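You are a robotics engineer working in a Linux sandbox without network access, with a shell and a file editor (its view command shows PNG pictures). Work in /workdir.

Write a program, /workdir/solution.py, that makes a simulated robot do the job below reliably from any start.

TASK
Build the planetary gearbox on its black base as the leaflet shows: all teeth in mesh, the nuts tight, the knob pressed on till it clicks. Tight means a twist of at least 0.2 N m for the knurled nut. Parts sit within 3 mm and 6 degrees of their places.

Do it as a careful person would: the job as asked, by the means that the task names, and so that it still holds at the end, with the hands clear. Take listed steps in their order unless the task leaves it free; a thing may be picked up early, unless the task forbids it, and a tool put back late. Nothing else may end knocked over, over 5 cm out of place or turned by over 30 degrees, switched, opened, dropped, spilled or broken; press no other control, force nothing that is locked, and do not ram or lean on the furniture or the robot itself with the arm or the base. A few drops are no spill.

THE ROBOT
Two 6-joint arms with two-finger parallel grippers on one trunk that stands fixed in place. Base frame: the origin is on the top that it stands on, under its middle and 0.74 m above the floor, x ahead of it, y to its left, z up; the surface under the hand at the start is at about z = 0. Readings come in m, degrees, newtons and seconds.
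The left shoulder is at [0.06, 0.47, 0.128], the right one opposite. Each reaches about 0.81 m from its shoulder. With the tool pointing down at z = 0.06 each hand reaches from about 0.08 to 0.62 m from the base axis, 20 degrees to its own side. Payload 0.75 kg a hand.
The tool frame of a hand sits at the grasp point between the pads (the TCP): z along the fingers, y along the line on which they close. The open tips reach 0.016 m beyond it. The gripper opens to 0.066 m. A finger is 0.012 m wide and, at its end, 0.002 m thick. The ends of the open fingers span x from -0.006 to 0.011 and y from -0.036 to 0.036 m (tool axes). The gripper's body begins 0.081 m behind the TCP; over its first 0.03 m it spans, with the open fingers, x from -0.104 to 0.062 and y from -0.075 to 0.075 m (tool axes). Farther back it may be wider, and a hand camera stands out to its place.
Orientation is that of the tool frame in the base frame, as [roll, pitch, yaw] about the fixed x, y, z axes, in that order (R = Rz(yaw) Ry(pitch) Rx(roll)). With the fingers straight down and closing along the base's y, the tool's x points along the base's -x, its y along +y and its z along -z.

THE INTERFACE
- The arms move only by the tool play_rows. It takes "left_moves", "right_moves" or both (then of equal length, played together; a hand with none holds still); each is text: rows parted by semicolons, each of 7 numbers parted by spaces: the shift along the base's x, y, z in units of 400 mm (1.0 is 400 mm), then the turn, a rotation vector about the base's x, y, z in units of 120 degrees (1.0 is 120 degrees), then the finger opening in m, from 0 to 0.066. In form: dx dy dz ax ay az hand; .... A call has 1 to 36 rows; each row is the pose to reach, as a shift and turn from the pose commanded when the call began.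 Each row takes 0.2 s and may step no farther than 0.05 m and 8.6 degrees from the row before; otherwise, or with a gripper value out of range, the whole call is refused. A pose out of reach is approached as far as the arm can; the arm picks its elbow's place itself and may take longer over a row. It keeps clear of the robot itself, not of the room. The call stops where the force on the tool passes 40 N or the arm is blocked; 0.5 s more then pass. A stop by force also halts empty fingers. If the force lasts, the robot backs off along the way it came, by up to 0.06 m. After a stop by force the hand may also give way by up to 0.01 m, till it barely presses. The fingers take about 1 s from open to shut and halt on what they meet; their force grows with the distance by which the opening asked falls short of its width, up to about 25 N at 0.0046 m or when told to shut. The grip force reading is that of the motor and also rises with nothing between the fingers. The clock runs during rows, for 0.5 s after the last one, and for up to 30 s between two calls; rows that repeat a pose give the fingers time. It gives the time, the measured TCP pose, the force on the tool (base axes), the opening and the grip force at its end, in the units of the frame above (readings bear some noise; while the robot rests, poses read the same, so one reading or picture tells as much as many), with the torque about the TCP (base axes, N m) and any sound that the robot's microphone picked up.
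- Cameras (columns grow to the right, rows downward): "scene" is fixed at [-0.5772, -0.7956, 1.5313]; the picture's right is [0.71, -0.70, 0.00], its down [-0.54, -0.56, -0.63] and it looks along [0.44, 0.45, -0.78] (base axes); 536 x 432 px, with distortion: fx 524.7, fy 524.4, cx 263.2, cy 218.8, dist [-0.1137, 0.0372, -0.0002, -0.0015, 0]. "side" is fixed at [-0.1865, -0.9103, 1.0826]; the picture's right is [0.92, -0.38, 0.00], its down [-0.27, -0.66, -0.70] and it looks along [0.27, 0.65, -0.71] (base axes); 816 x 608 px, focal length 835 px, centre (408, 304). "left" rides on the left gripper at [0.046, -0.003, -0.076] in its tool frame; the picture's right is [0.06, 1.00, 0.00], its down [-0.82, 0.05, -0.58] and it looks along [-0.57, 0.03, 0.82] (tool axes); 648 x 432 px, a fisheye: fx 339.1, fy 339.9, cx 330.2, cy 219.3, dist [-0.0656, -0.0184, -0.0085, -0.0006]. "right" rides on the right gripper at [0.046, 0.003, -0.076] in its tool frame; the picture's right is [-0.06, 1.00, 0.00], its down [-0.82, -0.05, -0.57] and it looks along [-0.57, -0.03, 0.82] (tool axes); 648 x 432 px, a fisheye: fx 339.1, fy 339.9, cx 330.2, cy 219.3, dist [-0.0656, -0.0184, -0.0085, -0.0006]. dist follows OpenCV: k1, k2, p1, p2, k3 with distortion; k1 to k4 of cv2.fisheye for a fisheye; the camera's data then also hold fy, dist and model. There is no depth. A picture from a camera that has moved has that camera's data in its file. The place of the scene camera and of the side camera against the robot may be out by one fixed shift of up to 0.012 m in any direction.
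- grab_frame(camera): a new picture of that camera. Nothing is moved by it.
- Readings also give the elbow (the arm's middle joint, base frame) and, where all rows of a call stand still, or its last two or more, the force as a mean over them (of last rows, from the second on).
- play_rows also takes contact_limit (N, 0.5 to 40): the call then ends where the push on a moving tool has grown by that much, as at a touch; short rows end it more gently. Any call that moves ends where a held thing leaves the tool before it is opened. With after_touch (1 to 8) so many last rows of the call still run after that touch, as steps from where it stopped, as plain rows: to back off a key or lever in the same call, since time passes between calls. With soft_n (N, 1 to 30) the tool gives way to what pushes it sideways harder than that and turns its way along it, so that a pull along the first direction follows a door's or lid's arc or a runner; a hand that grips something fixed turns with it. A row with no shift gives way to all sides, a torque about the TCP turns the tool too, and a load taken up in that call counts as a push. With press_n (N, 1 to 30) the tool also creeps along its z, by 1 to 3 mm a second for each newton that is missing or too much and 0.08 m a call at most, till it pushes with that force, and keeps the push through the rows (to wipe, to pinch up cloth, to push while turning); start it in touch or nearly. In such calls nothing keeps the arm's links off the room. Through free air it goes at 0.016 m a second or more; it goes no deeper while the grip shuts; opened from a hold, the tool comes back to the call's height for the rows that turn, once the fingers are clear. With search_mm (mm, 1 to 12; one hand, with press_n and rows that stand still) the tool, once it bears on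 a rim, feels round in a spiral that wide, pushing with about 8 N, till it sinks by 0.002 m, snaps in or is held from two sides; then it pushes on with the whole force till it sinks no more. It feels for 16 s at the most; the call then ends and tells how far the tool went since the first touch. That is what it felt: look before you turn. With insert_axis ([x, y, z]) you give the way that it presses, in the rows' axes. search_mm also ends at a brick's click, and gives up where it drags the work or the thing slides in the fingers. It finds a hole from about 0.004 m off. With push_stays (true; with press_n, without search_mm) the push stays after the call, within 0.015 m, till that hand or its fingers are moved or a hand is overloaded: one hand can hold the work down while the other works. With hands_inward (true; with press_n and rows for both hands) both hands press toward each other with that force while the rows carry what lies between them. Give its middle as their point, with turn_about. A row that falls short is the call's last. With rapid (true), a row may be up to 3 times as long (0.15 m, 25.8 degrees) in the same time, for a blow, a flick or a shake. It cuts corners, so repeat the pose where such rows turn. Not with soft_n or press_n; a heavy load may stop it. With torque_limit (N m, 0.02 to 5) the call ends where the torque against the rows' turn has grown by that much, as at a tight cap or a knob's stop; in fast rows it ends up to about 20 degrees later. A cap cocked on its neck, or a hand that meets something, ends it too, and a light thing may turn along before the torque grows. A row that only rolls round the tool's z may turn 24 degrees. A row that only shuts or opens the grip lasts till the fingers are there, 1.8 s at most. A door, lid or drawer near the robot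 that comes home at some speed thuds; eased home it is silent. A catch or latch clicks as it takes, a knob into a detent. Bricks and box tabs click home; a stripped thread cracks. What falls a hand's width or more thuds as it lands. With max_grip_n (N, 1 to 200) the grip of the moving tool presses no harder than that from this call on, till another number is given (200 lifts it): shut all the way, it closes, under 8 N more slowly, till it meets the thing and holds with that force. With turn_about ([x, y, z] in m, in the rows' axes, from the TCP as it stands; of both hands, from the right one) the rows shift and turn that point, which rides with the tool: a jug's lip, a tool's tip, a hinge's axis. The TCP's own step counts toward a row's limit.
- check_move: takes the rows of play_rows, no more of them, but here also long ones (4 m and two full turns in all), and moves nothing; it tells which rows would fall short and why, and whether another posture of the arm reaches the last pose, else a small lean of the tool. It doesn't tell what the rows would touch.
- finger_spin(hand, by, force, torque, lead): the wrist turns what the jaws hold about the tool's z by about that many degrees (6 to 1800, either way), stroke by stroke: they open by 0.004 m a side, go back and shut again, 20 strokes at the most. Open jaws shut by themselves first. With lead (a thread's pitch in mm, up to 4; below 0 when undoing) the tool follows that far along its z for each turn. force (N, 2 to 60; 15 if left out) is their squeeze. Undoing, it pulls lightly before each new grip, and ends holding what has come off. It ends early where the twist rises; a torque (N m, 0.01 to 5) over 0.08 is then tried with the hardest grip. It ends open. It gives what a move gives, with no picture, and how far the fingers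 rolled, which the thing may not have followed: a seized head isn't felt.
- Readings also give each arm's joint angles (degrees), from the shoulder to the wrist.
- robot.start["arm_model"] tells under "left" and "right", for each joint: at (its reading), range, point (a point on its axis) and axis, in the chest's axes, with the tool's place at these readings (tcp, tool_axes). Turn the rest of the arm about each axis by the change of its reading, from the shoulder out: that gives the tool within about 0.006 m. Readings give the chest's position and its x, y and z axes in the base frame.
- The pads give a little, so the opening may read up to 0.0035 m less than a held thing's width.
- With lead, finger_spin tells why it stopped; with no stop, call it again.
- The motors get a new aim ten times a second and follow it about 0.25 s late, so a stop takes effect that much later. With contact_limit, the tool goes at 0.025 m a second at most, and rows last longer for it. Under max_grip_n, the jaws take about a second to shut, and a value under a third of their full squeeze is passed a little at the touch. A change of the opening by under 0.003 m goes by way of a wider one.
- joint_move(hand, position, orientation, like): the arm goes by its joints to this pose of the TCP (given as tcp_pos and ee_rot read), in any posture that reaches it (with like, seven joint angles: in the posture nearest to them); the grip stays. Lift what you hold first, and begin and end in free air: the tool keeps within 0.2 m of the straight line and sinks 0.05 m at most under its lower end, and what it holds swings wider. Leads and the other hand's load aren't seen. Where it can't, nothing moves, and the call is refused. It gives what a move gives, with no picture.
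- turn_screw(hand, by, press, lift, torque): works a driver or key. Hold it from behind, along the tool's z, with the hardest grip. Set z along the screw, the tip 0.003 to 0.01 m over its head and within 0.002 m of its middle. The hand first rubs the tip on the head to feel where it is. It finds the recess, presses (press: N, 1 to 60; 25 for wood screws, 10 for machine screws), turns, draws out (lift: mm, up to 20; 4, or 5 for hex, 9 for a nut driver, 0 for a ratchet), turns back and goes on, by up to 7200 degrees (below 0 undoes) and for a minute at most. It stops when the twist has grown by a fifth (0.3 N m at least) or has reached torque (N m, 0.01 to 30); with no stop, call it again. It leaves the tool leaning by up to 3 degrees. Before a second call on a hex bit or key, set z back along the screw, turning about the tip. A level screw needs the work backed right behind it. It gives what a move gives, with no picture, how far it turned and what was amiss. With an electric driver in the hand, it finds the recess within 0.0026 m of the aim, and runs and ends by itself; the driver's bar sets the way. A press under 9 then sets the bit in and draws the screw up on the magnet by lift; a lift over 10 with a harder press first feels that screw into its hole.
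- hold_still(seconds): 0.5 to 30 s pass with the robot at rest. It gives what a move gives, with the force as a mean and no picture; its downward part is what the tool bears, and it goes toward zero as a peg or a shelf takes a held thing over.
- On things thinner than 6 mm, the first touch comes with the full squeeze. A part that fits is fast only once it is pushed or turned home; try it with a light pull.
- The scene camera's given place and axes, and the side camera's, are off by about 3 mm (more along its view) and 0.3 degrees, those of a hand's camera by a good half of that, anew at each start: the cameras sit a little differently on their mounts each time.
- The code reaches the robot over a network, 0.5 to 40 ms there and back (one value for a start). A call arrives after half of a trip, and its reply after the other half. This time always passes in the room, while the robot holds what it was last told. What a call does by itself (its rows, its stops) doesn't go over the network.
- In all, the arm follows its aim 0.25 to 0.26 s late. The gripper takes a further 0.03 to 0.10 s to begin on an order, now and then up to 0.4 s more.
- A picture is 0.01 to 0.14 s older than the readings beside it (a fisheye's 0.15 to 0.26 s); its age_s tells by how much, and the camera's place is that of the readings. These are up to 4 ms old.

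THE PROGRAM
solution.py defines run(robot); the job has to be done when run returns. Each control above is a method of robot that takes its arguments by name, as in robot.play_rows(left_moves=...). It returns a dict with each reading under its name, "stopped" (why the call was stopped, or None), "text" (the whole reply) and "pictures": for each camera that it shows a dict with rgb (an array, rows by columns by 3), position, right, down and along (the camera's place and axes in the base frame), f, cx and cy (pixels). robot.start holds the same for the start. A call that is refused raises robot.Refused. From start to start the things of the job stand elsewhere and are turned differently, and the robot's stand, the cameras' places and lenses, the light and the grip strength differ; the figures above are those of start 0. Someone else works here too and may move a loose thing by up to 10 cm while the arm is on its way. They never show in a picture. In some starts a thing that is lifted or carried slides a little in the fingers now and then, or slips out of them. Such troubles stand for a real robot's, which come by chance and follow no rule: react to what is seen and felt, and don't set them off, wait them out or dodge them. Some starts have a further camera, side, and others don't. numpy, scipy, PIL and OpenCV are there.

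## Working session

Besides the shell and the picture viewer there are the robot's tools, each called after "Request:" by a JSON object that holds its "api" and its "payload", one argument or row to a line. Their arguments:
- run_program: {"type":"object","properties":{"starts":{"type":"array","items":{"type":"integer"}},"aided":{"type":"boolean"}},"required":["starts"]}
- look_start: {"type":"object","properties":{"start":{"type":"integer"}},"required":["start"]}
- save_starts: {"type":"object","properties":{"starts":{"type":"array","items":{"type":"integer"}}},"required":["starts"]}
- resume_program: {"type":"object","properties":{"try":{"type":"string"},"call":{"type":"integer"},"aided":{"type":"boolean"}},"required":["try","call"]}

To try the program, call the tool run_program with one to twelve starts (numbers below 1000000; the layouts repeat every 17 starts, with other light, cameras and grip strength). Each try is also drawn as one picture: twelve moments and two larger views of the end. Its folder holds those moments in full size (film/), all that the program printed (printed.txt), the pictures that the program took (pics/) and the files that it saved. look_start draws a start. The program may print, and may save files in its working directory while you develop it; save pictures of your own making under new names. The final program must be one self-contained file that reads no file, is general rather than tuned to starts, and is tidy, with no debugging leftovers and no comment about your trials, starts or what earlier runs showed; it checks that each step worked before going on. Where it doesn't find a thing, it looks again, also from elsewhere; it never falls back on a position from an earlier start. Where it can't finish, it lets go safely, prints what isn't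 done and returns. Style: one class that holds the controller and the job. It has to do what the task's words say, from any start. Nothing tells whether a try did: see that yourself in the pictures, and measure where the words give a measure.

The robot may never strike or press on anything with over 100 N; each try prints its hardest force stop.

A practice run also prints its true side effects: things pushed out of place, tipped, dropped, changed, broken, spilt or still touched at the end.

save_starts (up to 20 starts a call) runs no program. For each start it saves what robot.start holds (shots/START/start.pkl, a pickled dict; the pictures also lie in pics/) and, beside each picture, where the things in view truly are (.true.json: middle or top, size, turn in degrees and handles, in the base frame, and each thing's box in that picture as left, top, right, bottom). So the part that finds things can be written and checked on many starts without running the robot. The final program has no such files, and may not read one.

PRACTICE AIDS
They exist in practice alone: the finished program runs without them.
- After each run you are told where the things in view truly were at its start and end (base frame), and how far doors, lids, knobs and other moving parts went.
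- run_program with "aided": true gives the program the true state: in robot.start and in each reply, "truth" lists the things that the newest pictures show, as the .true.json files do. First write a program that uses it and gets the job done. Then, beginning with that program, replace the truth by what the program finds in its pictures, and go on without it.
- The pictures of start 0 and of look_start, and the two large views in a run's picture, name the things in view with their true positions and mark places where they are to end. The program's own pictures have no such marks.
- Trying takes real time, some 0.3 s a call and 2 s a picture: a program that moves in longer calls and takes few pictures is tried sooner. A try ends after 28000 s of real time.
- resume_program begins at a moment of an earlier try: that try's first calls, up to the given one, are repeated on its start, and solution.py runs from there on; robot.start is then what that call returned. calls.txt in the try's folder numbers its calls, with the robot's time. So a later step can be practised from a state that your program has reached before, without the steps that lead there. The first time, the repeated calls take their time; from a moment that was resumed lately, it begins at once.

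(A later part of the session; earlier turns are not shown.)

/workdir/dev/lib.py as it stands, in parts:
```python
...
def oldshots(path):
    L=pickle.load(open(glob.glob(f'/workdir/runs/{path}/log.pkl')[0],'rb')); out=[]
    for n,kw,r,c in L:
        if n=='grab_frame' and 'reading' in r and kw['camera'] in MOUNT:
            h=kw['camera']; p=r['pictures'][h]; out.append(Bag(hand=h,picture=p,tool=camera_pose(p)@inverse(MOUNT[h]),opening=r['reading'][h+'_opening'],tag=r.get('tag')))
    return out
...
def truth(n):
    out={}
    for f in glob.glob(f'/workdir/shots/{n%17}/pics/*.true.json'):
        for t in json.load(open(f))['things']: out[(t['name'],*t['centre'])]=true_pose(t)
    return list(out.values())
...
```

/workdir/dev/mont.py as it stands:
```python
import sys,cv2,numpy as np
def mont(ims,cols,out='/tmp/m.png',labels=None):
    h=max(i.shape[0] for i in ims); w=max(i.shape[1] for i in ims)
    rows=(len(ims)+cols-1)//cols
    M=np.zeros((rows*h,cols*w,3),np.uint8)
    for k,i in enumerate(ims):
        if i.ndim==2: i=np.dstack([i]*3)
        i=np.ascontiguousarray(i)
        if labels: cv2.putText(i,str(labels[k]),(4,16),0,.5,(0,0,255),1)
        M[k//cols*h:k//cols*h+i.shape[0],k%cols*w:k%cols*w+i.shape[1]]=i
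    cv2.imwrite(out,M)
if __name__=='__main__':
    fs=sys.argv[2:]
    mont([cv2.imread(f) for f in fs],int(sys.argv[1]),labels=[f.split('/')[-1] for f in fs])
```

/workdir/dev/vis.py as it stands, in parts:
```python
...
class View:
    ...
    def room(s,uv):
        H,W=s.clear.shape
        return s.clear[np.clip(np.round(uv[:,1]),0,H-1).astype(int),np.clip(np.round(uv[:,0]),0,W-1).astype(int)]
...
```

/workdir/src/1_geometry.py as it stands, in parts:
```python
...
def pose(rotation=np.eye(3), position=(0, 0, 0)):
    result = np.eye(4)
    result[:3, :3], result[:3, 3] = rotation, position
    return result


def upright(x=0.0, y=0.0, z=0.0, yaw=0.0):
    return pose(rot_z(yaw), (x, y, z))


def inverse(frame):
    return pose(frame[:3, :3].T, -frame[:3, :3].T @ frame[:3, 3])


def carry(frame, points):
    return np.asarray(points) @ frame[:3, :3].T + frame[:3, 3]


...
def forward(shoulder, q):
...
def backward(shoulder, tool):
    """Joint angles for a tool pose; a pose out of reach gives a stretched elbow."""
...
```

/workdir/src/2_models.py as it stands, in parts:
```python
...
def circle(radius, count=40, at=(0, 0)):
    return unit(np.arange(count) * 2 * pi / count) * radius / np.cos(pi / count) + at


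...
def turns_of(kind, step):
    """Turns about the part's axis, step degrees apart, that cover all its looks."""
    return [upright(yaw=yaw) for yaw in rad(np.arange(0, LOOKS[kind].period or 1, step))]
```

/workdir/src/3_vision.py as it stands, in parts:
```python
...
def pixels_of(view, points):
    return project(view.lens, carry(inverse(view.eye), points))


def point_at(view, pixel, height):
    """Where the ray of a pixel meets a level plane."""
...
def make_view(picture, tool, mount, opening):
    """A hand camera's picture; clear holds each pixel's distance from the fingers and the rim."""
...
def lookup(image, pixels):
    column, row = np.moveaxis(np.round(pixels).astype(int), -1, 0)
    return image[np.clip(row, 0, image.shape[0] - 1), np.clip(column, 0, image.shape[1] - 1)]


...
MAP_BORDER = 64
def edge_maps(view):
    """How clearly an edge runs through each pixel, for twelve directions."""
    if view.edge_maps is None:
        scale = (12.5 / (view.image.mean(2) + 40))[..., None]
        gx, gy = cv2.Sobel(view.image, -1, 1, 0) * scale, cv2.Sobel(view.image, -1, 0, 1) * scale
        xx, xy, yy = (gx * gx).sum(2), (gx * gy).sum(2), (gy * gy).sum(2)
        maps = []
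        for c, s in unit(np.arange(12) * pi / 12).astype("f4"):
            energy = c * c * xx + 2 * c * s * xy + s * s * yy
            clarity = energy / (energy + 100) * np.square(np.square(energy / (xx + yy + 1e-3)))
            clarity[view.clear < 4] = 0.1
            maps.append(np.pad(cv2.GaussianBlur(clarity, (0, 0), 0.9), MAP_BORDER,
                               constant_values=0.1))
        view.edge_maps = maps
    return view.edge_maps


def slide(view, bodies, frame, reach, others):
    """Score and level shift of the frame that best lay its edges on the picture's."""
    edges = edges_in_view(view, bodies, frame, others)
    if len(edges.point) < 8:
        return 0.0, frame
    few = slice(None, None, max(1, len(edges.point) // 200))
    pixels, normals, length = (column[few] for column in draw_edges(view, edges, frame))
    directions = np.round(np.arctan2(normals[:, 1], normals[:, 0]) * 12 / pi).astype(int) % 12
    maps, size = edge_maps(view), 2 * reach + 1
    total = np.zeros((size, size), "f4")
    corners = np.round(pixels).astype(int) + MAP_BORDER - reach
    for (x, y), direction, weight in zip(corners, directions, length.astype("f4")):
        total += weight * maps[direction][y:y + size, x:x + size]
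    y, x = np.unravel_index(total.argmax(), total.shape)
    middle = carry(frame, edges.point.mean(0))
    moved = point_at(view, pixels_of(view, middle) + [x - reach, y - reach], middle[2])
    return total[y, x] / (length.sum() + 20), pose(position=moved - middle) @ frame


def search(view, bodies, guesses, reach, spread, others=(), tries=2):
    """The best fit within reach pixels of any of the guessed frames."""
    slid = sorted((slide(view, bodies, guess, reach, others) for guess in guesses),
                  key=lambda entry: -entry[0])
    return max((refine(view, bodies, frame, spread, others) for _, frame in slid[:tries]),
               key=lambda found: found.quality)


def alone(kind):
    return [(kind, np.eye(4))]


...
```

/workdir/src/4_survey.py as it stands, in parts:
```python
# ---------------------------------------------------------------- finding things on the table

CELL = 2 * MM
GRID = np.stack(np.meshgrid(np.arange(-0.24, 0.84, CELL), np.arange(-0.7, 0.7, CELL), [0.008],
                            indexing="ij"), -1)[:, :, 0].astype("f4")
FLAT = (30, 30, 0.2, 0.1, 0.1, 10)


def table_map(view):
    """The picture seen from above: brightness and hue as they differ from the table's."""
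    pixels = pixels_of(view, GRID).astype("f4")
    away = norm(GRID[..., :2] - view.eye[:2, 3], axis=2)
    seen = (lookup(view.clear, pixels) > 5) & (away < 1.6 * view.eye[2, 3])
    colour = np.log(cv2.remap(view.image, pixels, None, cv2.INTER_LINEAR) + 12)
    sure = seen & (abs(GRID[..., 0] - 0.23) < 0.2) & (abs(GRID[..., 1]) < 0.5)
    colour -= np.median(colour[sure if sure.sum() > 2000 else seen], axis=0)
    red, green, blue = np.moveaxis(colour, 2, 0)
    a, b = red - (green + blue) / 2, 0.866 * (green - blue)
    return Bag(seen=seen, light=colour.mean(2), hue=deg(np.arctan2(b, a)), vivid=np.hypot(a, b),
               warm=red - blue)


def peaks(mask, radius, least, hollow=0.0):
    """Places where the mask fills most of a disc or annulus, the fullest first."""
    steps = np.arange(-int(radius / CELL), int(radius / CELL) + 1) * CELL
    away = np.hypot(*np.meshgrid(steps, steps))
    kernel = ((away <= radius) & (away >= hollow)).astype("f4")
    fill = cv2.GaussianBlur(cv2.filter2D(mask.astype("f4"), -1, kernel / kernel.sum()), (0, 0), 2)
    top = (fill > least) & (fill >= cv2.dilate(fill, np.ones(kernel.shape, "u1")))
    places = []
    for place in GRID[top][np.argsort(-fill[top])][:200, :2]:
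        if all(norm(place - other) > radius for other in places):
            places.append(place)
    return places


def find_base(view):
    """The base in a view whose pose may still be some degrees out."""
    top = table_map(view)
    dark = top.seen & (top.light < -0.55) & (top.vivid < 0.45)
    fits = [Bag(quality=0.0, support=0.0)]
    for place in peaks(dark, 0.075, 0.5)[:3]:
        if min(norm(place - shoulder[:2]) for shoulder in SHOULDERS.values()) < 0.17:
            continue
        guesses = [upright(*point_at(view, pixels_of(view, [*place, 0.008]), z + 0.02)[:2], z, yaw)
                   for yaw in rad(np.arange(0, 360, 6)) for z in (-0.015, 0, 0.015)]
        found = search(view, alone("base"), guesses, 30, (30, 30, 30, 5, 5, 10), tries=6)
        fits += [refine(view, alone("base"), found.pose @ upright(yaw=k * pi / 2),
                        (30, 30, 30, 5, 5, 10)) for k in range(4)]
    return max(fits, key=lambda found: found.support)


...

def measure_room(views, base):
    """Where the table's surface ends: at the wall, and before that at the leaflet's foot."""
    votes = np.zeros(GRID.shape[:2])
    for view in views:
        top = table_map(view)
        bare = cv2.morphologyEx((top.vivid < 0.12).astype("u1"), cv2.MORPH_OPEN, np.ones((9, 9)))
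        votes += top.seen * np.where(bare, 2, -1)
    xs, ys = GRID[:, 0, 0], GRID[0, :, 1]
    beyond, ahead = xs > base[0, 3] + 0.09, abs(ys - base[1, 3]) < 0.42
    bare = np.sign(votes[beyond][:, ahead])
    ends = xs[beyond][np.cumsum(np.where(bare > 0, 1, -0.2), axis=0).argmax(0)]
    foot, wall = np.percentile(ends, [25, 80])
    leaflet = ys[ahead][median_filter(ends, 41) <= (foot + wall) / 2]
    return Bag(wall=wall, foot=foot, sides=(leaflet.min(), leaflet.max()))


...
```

View /tmp/m.png

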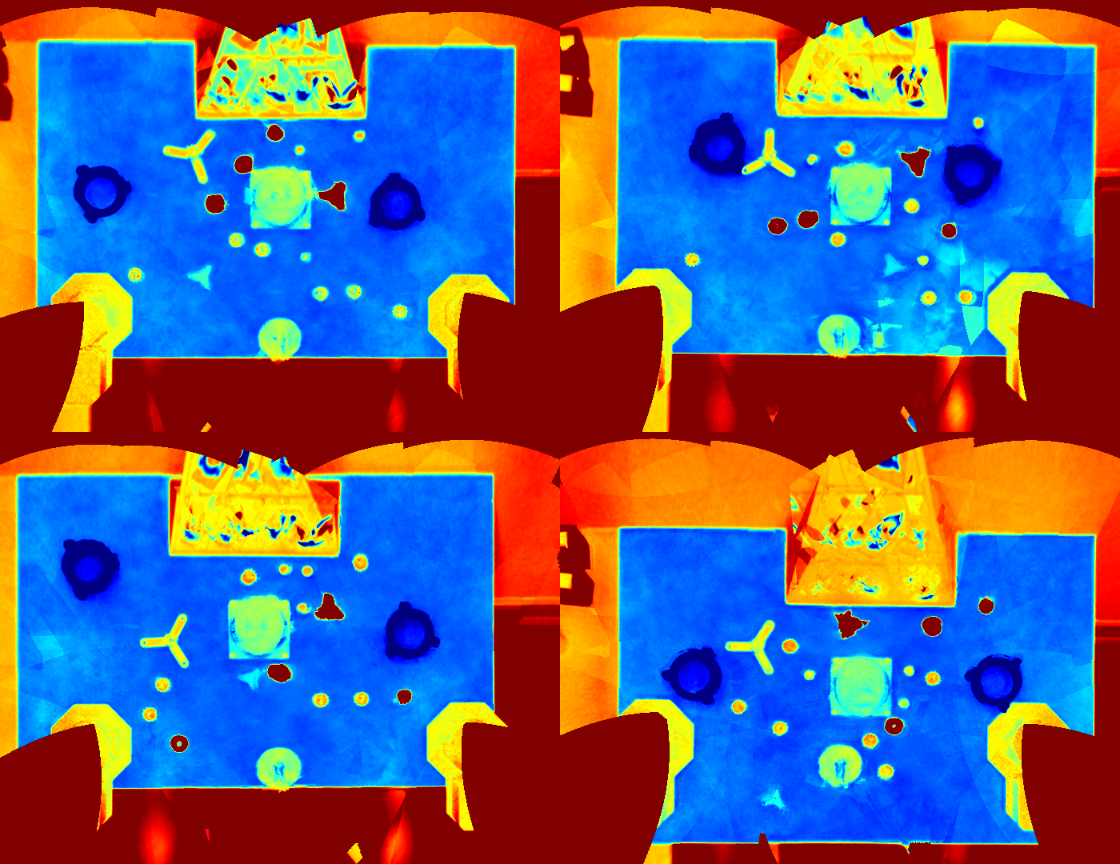

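```bash
cd /workdir && python - <<'EOF'
s=open('src/4_survey.py').read()
a=s.index('def peaks('); b=s.index('def measure_room')
mid=s[a:b].replace('''    top = table_map(view)
    dark = top.seen & (top.light''','''    top = table_map([view])
    dark = top.seen & (top.light''')
head='''# ---------------------------------------------------------------- finding things on the table

CELL = 2.5 * MM
GRID = np.stack(np.meshgrid(np.arange(-0.3, 0.9, CELL), np.arange(-0.75, 0.75, CELL), [0.008]),
                -1)[:, :, 0].astype("f4")
GRID_X, GRID_Y = GRID[..., 0], GRID[..., 1]


def cells_of(points):
    return (points[..., :2] - GRID[0, 0, :2]) / CELL


def disc_on_grid(centre, radius):
    return np.hypot(GRID_X - centre[0], GRID_Y - centre[1]) < radius


def from_above(view):
    """The picture laid on the grid, as log colour against the table's; NaN where unseen."""
    pixels = pixels_of(view, GRID).astype("f4")
    seen = (lookup(view.clear, pixels) > 5) & disc_on_grid(view.eye[:2, 3], 1.8 * view.eye[2, 3])
    colour = np.log(cv2.remap(view.image, pixels, None, cv2.INTER_LINEAR) + 12)
    middle = seen & (abs(GRID_X - 0.23) < 0.2) & (abs(GRID_Y) < 0.5)
    colour -= np.median(colour[middle if middle.sum() > 1500 else seen], axis=0)
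    colour[~seen] = np.nan
    return colour.astype("f2")


def table_map(views):
    """The table from above: how the median of the views differs from the bare table."""
    layers = np.sort([from_above(view) for view in views], axis=0)
    count = np.isfinite(layers).sum(0)
    colour = np.nan_to_num(np.take_along_axis(layers, count[None] // 2, 0)[0].astype("f4"))
    red, green, blue = np.moveaxis(colour, 2, 0)
    a, b = red - (green + blue) / 2, 0.866 * (green - blue)
    return Bag(seen=count[..., 0] > 0, light=colour.mean(2), hue=deg(np.arctan2(b, a)),
               vivid=np.hypot(a, b), warm=red - blue)


'''
head=head.replace('''    colour[~seen] = np.nan
    return colour.astype("f2")''','''    colour[~seen] = np.nan
    return (colour @ [[1 / 3, 1, 0], [1 / 3, -0.5, 0.866], [1 / 3, -0.5, -0.866]]).astype("f2")''').replace('''"""The picture laid on the grid, as log colour against the table's; NaN where unseen."""''','''"""Log brightness and two colour axes on the grid, against the table's; NaN where unseen."""''').replace('''    red, green, blue = np.moveaxis(colour, 2, 0)
    a, b = red - (green + blue) / 2, 0.866 * (green - blue)
    return Bag(seen=count[..., 0] > 0, light=colour.mean(2), hue=deg(np.arctan2(b, a)),
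               vivid=np.hypot(a, b), warm=red - blue)''','''    light, a, b = np.moveaxis(colour, 2, 0)
    return Bag(seen=count[..., 0] > 0, light=light, hue=deg(np.arctan2(b, a)),
               vivid=np.hypot(a, b), warm=a + 0.577 * b)''')
tail='''def measure_room(top, base):
    """The table's open area and the heights of what stands round it, from a map of all of it."""
    bare = cv2.morphologyEx((top.seen & (top.warm < 0.08)).astype("u1"), cv2.MORPH_OPEN,
                            np.ones((7, 7)))
    _, labels, sizes, _ = cv2.connectedComponentsWithStats(bare)
    bare = labels == 1 + sizes[1:, cv2.CC_STAT_AREA].argmax()
    rows = bare.sum(1) * CELL > 0.1
    ys = GRID_Y[rows, 0]
    far, near = np.where(bare, GRID_X, -9)[rows].max(1), np.where(bare, GRID_X, 9)[rows].min(1)
    foot, wall = np.percentile(far, [20, 70])
    sides = ys[median_filter(far, 61) < (foot + wall) / 2 + CELL][[0, -1]]
    leaflet = (GRID_X > foot) & (GRID_Y > sides[0]) & (GRID_Y < sides[1])
    free = (GRID_X > np.percentile(near, 30)) & (GRID_X < wall) & rows[:, None] & ~leaflet
    free &= (abs(carry(inverse(base), GRID)[..., :2]).max(2) > 0.078) & ~disc_on_grid((0, 0), 0.056)
    heights = np.where(leaflet, np.minimum(1.8 * (GRID_X - foot), 0.27), -1).astype("f4")
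    heights[disc_on_grid((0, 0), 0.05)] = 0.09
    heights[(GRID_X > wall) | ((GRID_X < 0.015) & (abs(GRID_Y) < 0.035))] = 2
    for shoulder in SHOULDERS.values():
        free &= ~disc_on_grid(shoulder, 0.112)
        heights[disc_on_grid(shoulder, 0.108)] = 0.02
        heights[disc_on_grid(shoulder, 0.065)] = 0.2
    return Bag(free=free, heights=heights)


def colour_mask(top, kind):
    hue = LOOKS[kind].hue
    if hue:
        return (top.vivid > 0.3) & (top.hue > hue[0]) & (top.hue < hue[1])
    coloured = cv2.dilate((top.vivid > 0.4).astype("u1"), np.ones((3, 3))) > 0
    return ~coloured & (top.warm + 0.25 * np.maximum(top.light - 0.1, 0) > 0.07)


def overlap(a, b):
    """Whether two things, each with a kind and a pose, claim the same room."""
    small, large = sorted((a, b), key=lambda thing: SHAPES[thing.kind].radius)
    shape = SHAPES[large.kind]
    probes = carry(inverse(large.pose) @ small.pose, np.c_[circle(8 * MM, 8), np.zeros(8)])
    return (norm(a.pose[:2, 3] - b.pose[:2, 3]) < 0.022
            or (lookup(shape.high, probes[:, :2] / shape.cell + shape.half) > 0).any())


def spot_parts(views, top, room):
    """The parts that stand upright on the table in these views, whose map is top."""
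    found = []
    for kind, look in LOOKS.items():
        outer, inner = np.array(look.patch) * MM
        for place in peaks(room.free & colour_mask(top, kind), outer, 0.35, inner)[:30]:
            place = np.r_[place, 0.008]
            showing = [view for view in views
                       if lookup(view.clear, pixels_of(view, place))
                       > 0.6 * outer * view.lens.focal[0] / norm(view.eye[:3, 3] - place)]
            fits = []
            for view in sorted(showing, key=lambda view: norm(view.eye[:3, 3] - place))[:2]:
                foot = point_at(view, pixels_of(view, place), 0.4 * SHAPES[kind].height)
                guesses = [upright(*foot[:2]) @ turn for turn in turns_of(kind, 6)]
                fits.append(search(view, alone(kind), guesses, int(6 / view.eye[2, 3]),
                                   (30, 30, 0.2, 0.1, 0.1, 10)))
            if fits:
                best = max(fits, key=lambda fit: fit.quality)
                found.append(Bag(kind=kind, pose=best.pose, quality=best.quality))
    parts = []
    for part in sorted(found, key=lambda part: -part.quality + 0.05 * (part.kind == "nut")):
        least = 0.3 if part.kind == "nut" else 0.38
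        if part.quality > least and not any(overlap(part, other) for other in parts):
            parts.append(part)
    return parts


'''
open('src/4_survey.py','w').write(head+mid+tail)
s=open('src/3_vision.py').read()
s=s.replace('''    maps, size = edge_maps(view), 2 * reach + 1
''','''    reach = min(reach, MAP_BORDER)
    maps, size = edge_maps(view), 2 * reach + 1
''').replace('''            maps.append(np.pad(cv2.GaussianBlur(clarity, (0, 0), 0.9), MAP_BORDER,
                               constant_values=0.1))''','''            clarity = np.pad(cv2.GaussianBlur(clarity, (0, 0), 0.9), MAP_BORDER, constant_values=0.1)
            maps.append((255 * clarity).astype("u1"))''')
open('src/3_vision.py','w').write(s)
EOF
cat > dev/t_spot.py <<'EOF'
exec(open('/workdir/dev/lib.py').read())
ALL,_=pickle.load(open('/tmp/cal.pkl','rb')); RES={}
for n in map(int,sys.argv[1:]):
    S=oldshots(f'010_start{n}'); E,base,M=ALL[n]; t0=time.time()
    V=[make_view(x.picture,forward(SHOULDERS[x.hand]+E[x.hand][6:],backward(SHOULDERS[x.hand],x.tool)+E[x.hand][:6]),M[x.hand],OPEN) for x in S]
    top=table_map(V); room=measure_room(top,base); t1=time.time(); P=spot_parts(V,top,room); T=truth(n)
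    ok=lambda p,k,t:p.kind==k and norm(p.pose[:2,3]-t[:2,3])<.018
    print(n,'%.1f %.1f'%(t1-t0,time.time()-t1),'leaflet cells',((room.heights>0)&(room.heights<1)&(GRID_X>.3)).sum(),'missed',[(k,t[:2,3]) for k,t in T if not any(ok(p,k,t) for p in P)],'extra',[(p.kind,p.pose[:2,3],round(float(p.quality),2)) for p in P if not any(ok(p,k,t) for k,t in T)])
    pickle.dump((base,room,P),open(f'/tmp/scene{n}.pkl','wb'))
EOF
export OMP_NUM_THREADS=1; python dev/t_spot.py 0 1 2 3 5 > /tmp/o2 & python dev/t_spot.py 6 7 9 12 16; wait; cat /tmp/o2
```

```text
6 1.0 4.7 leaflet cells 13072 missed [] extra []
7 0.9 5.3 leaflet cells 12654 missed [] extra [('knob', array([ 0.46, -0.05]), 0.38), ('nut', array([0.7 , 0.18]), 0.3), ('nut', array([0.57, 0.15]), 0.3)]
9 0.8 4.1 leaflet cells 13072 missed [] extra []
12 0.8 4.7 leaflet cells 12384 missed [] extra []
16 0.8 5.5 leaflet cells 13167 missed [] extra []
0 1.0 5.0 leaflet cells 12900 missed [] extra []
1 0.8 4.1 leaflet cells 13680 missed [] extra []
2 0.8 3.6 leaflet cells 12825 missed [] extra []
3 0.8 3.7 leaflet cells 13542 missed [] extra [('nut', array([0.68, 0.16]), 0.39)]
5 0.8 5.4 leaflet cells 12900 missed [] extra [('knob', array([0.29, 0.09]), 0.49)]
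```

```bash
cd /workdir && cat > /tmp/c.py <<'EOF'
exec(open('/workdir/dev/lib.py').read())
ims=[]
for run in ('004_*','005_*'):
  for x in oldshots(run):
    im=x.picture['rgb'].astype(int); m=((im[...,0]>2.6*im[...,1])&(im[...,0]>70)).astype('u1')
    n,l,st,c=cv2.connectedComponentsWithStats(m)
    if n>1 and st[1:,4].max()>6000:
        j=1+st[1:,4].argmax(); ims.append(cv2.resize(cv2.getRectSubPix(x.picture['rgb'],(200,200),tuple(c[j]))[::-1,::-1,::-1],None,fx=1.8,fy=1.8,interpolation=cv2.INTER_CUBIC)); print(run,x.tag)
mont(ims[::2][:4],4)
ALL,_=pickle.load(open('/tmp/cal.pkl','rb'))
for n in (0,6,9):
    S=oldshots(f'010_start{n}'); E,base,M=ALL[n]
    V=[make_view(x.picture,forward(SHOULDERS[x.hand]+E[x.hand][6:],backward(SHOULDERS[x.hand],x.tool)+E[x.hand][:6]),M[x.hand],OPEN) for x in S]
    top=table_map(V); room=measure_room(top,base)
    for p in peaks(room.free&colour_mask(top,'knob'),.022,.3):
        print(n,p,lookup(top.hue,cells_of(p)))
        W=[v for v in V if lookup(v.clear,pixels_of(v,np.r_[p,.02]))>30 and norm(v.eye[:2,3]-p)<.45]
        F=[search(v,alone('knob'),[upright(*p)],20,(30,30,30,.1,.1,10)) for v in W]
        print([(round(f.quality,2).item(),round((v.eye[2,3])/(v.eye[2,3]-f.pose[2,3]),3).item()) for v,f in zip(W,F)])
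EOF
python /tmp/c.py
```

```text
005_* ('knob', 0, 35)
005_* ('knob', 0, 20)
005_* ('knob', 0, 14)
0 [ 0.35 -0.23] 6.5992317
[(0.71, 0.92), (0.71, 0.922), (0.63, 0.921), (0.68, 0.92), (0.71, 0.916)]
6 [0.33 0.16] 6.704968
[(0.65, 0.923), (0.65, 0.918), (0.57, 0.938), (0.69, 0.926), (0.7, 0.907)]
9 [ 0.48 -0.14] 6.654808
[(0.64, 0.921), (0.74, 0.924), (0.73, 0.919), (0.69, 0.925), (0.72, 0.933)]
```

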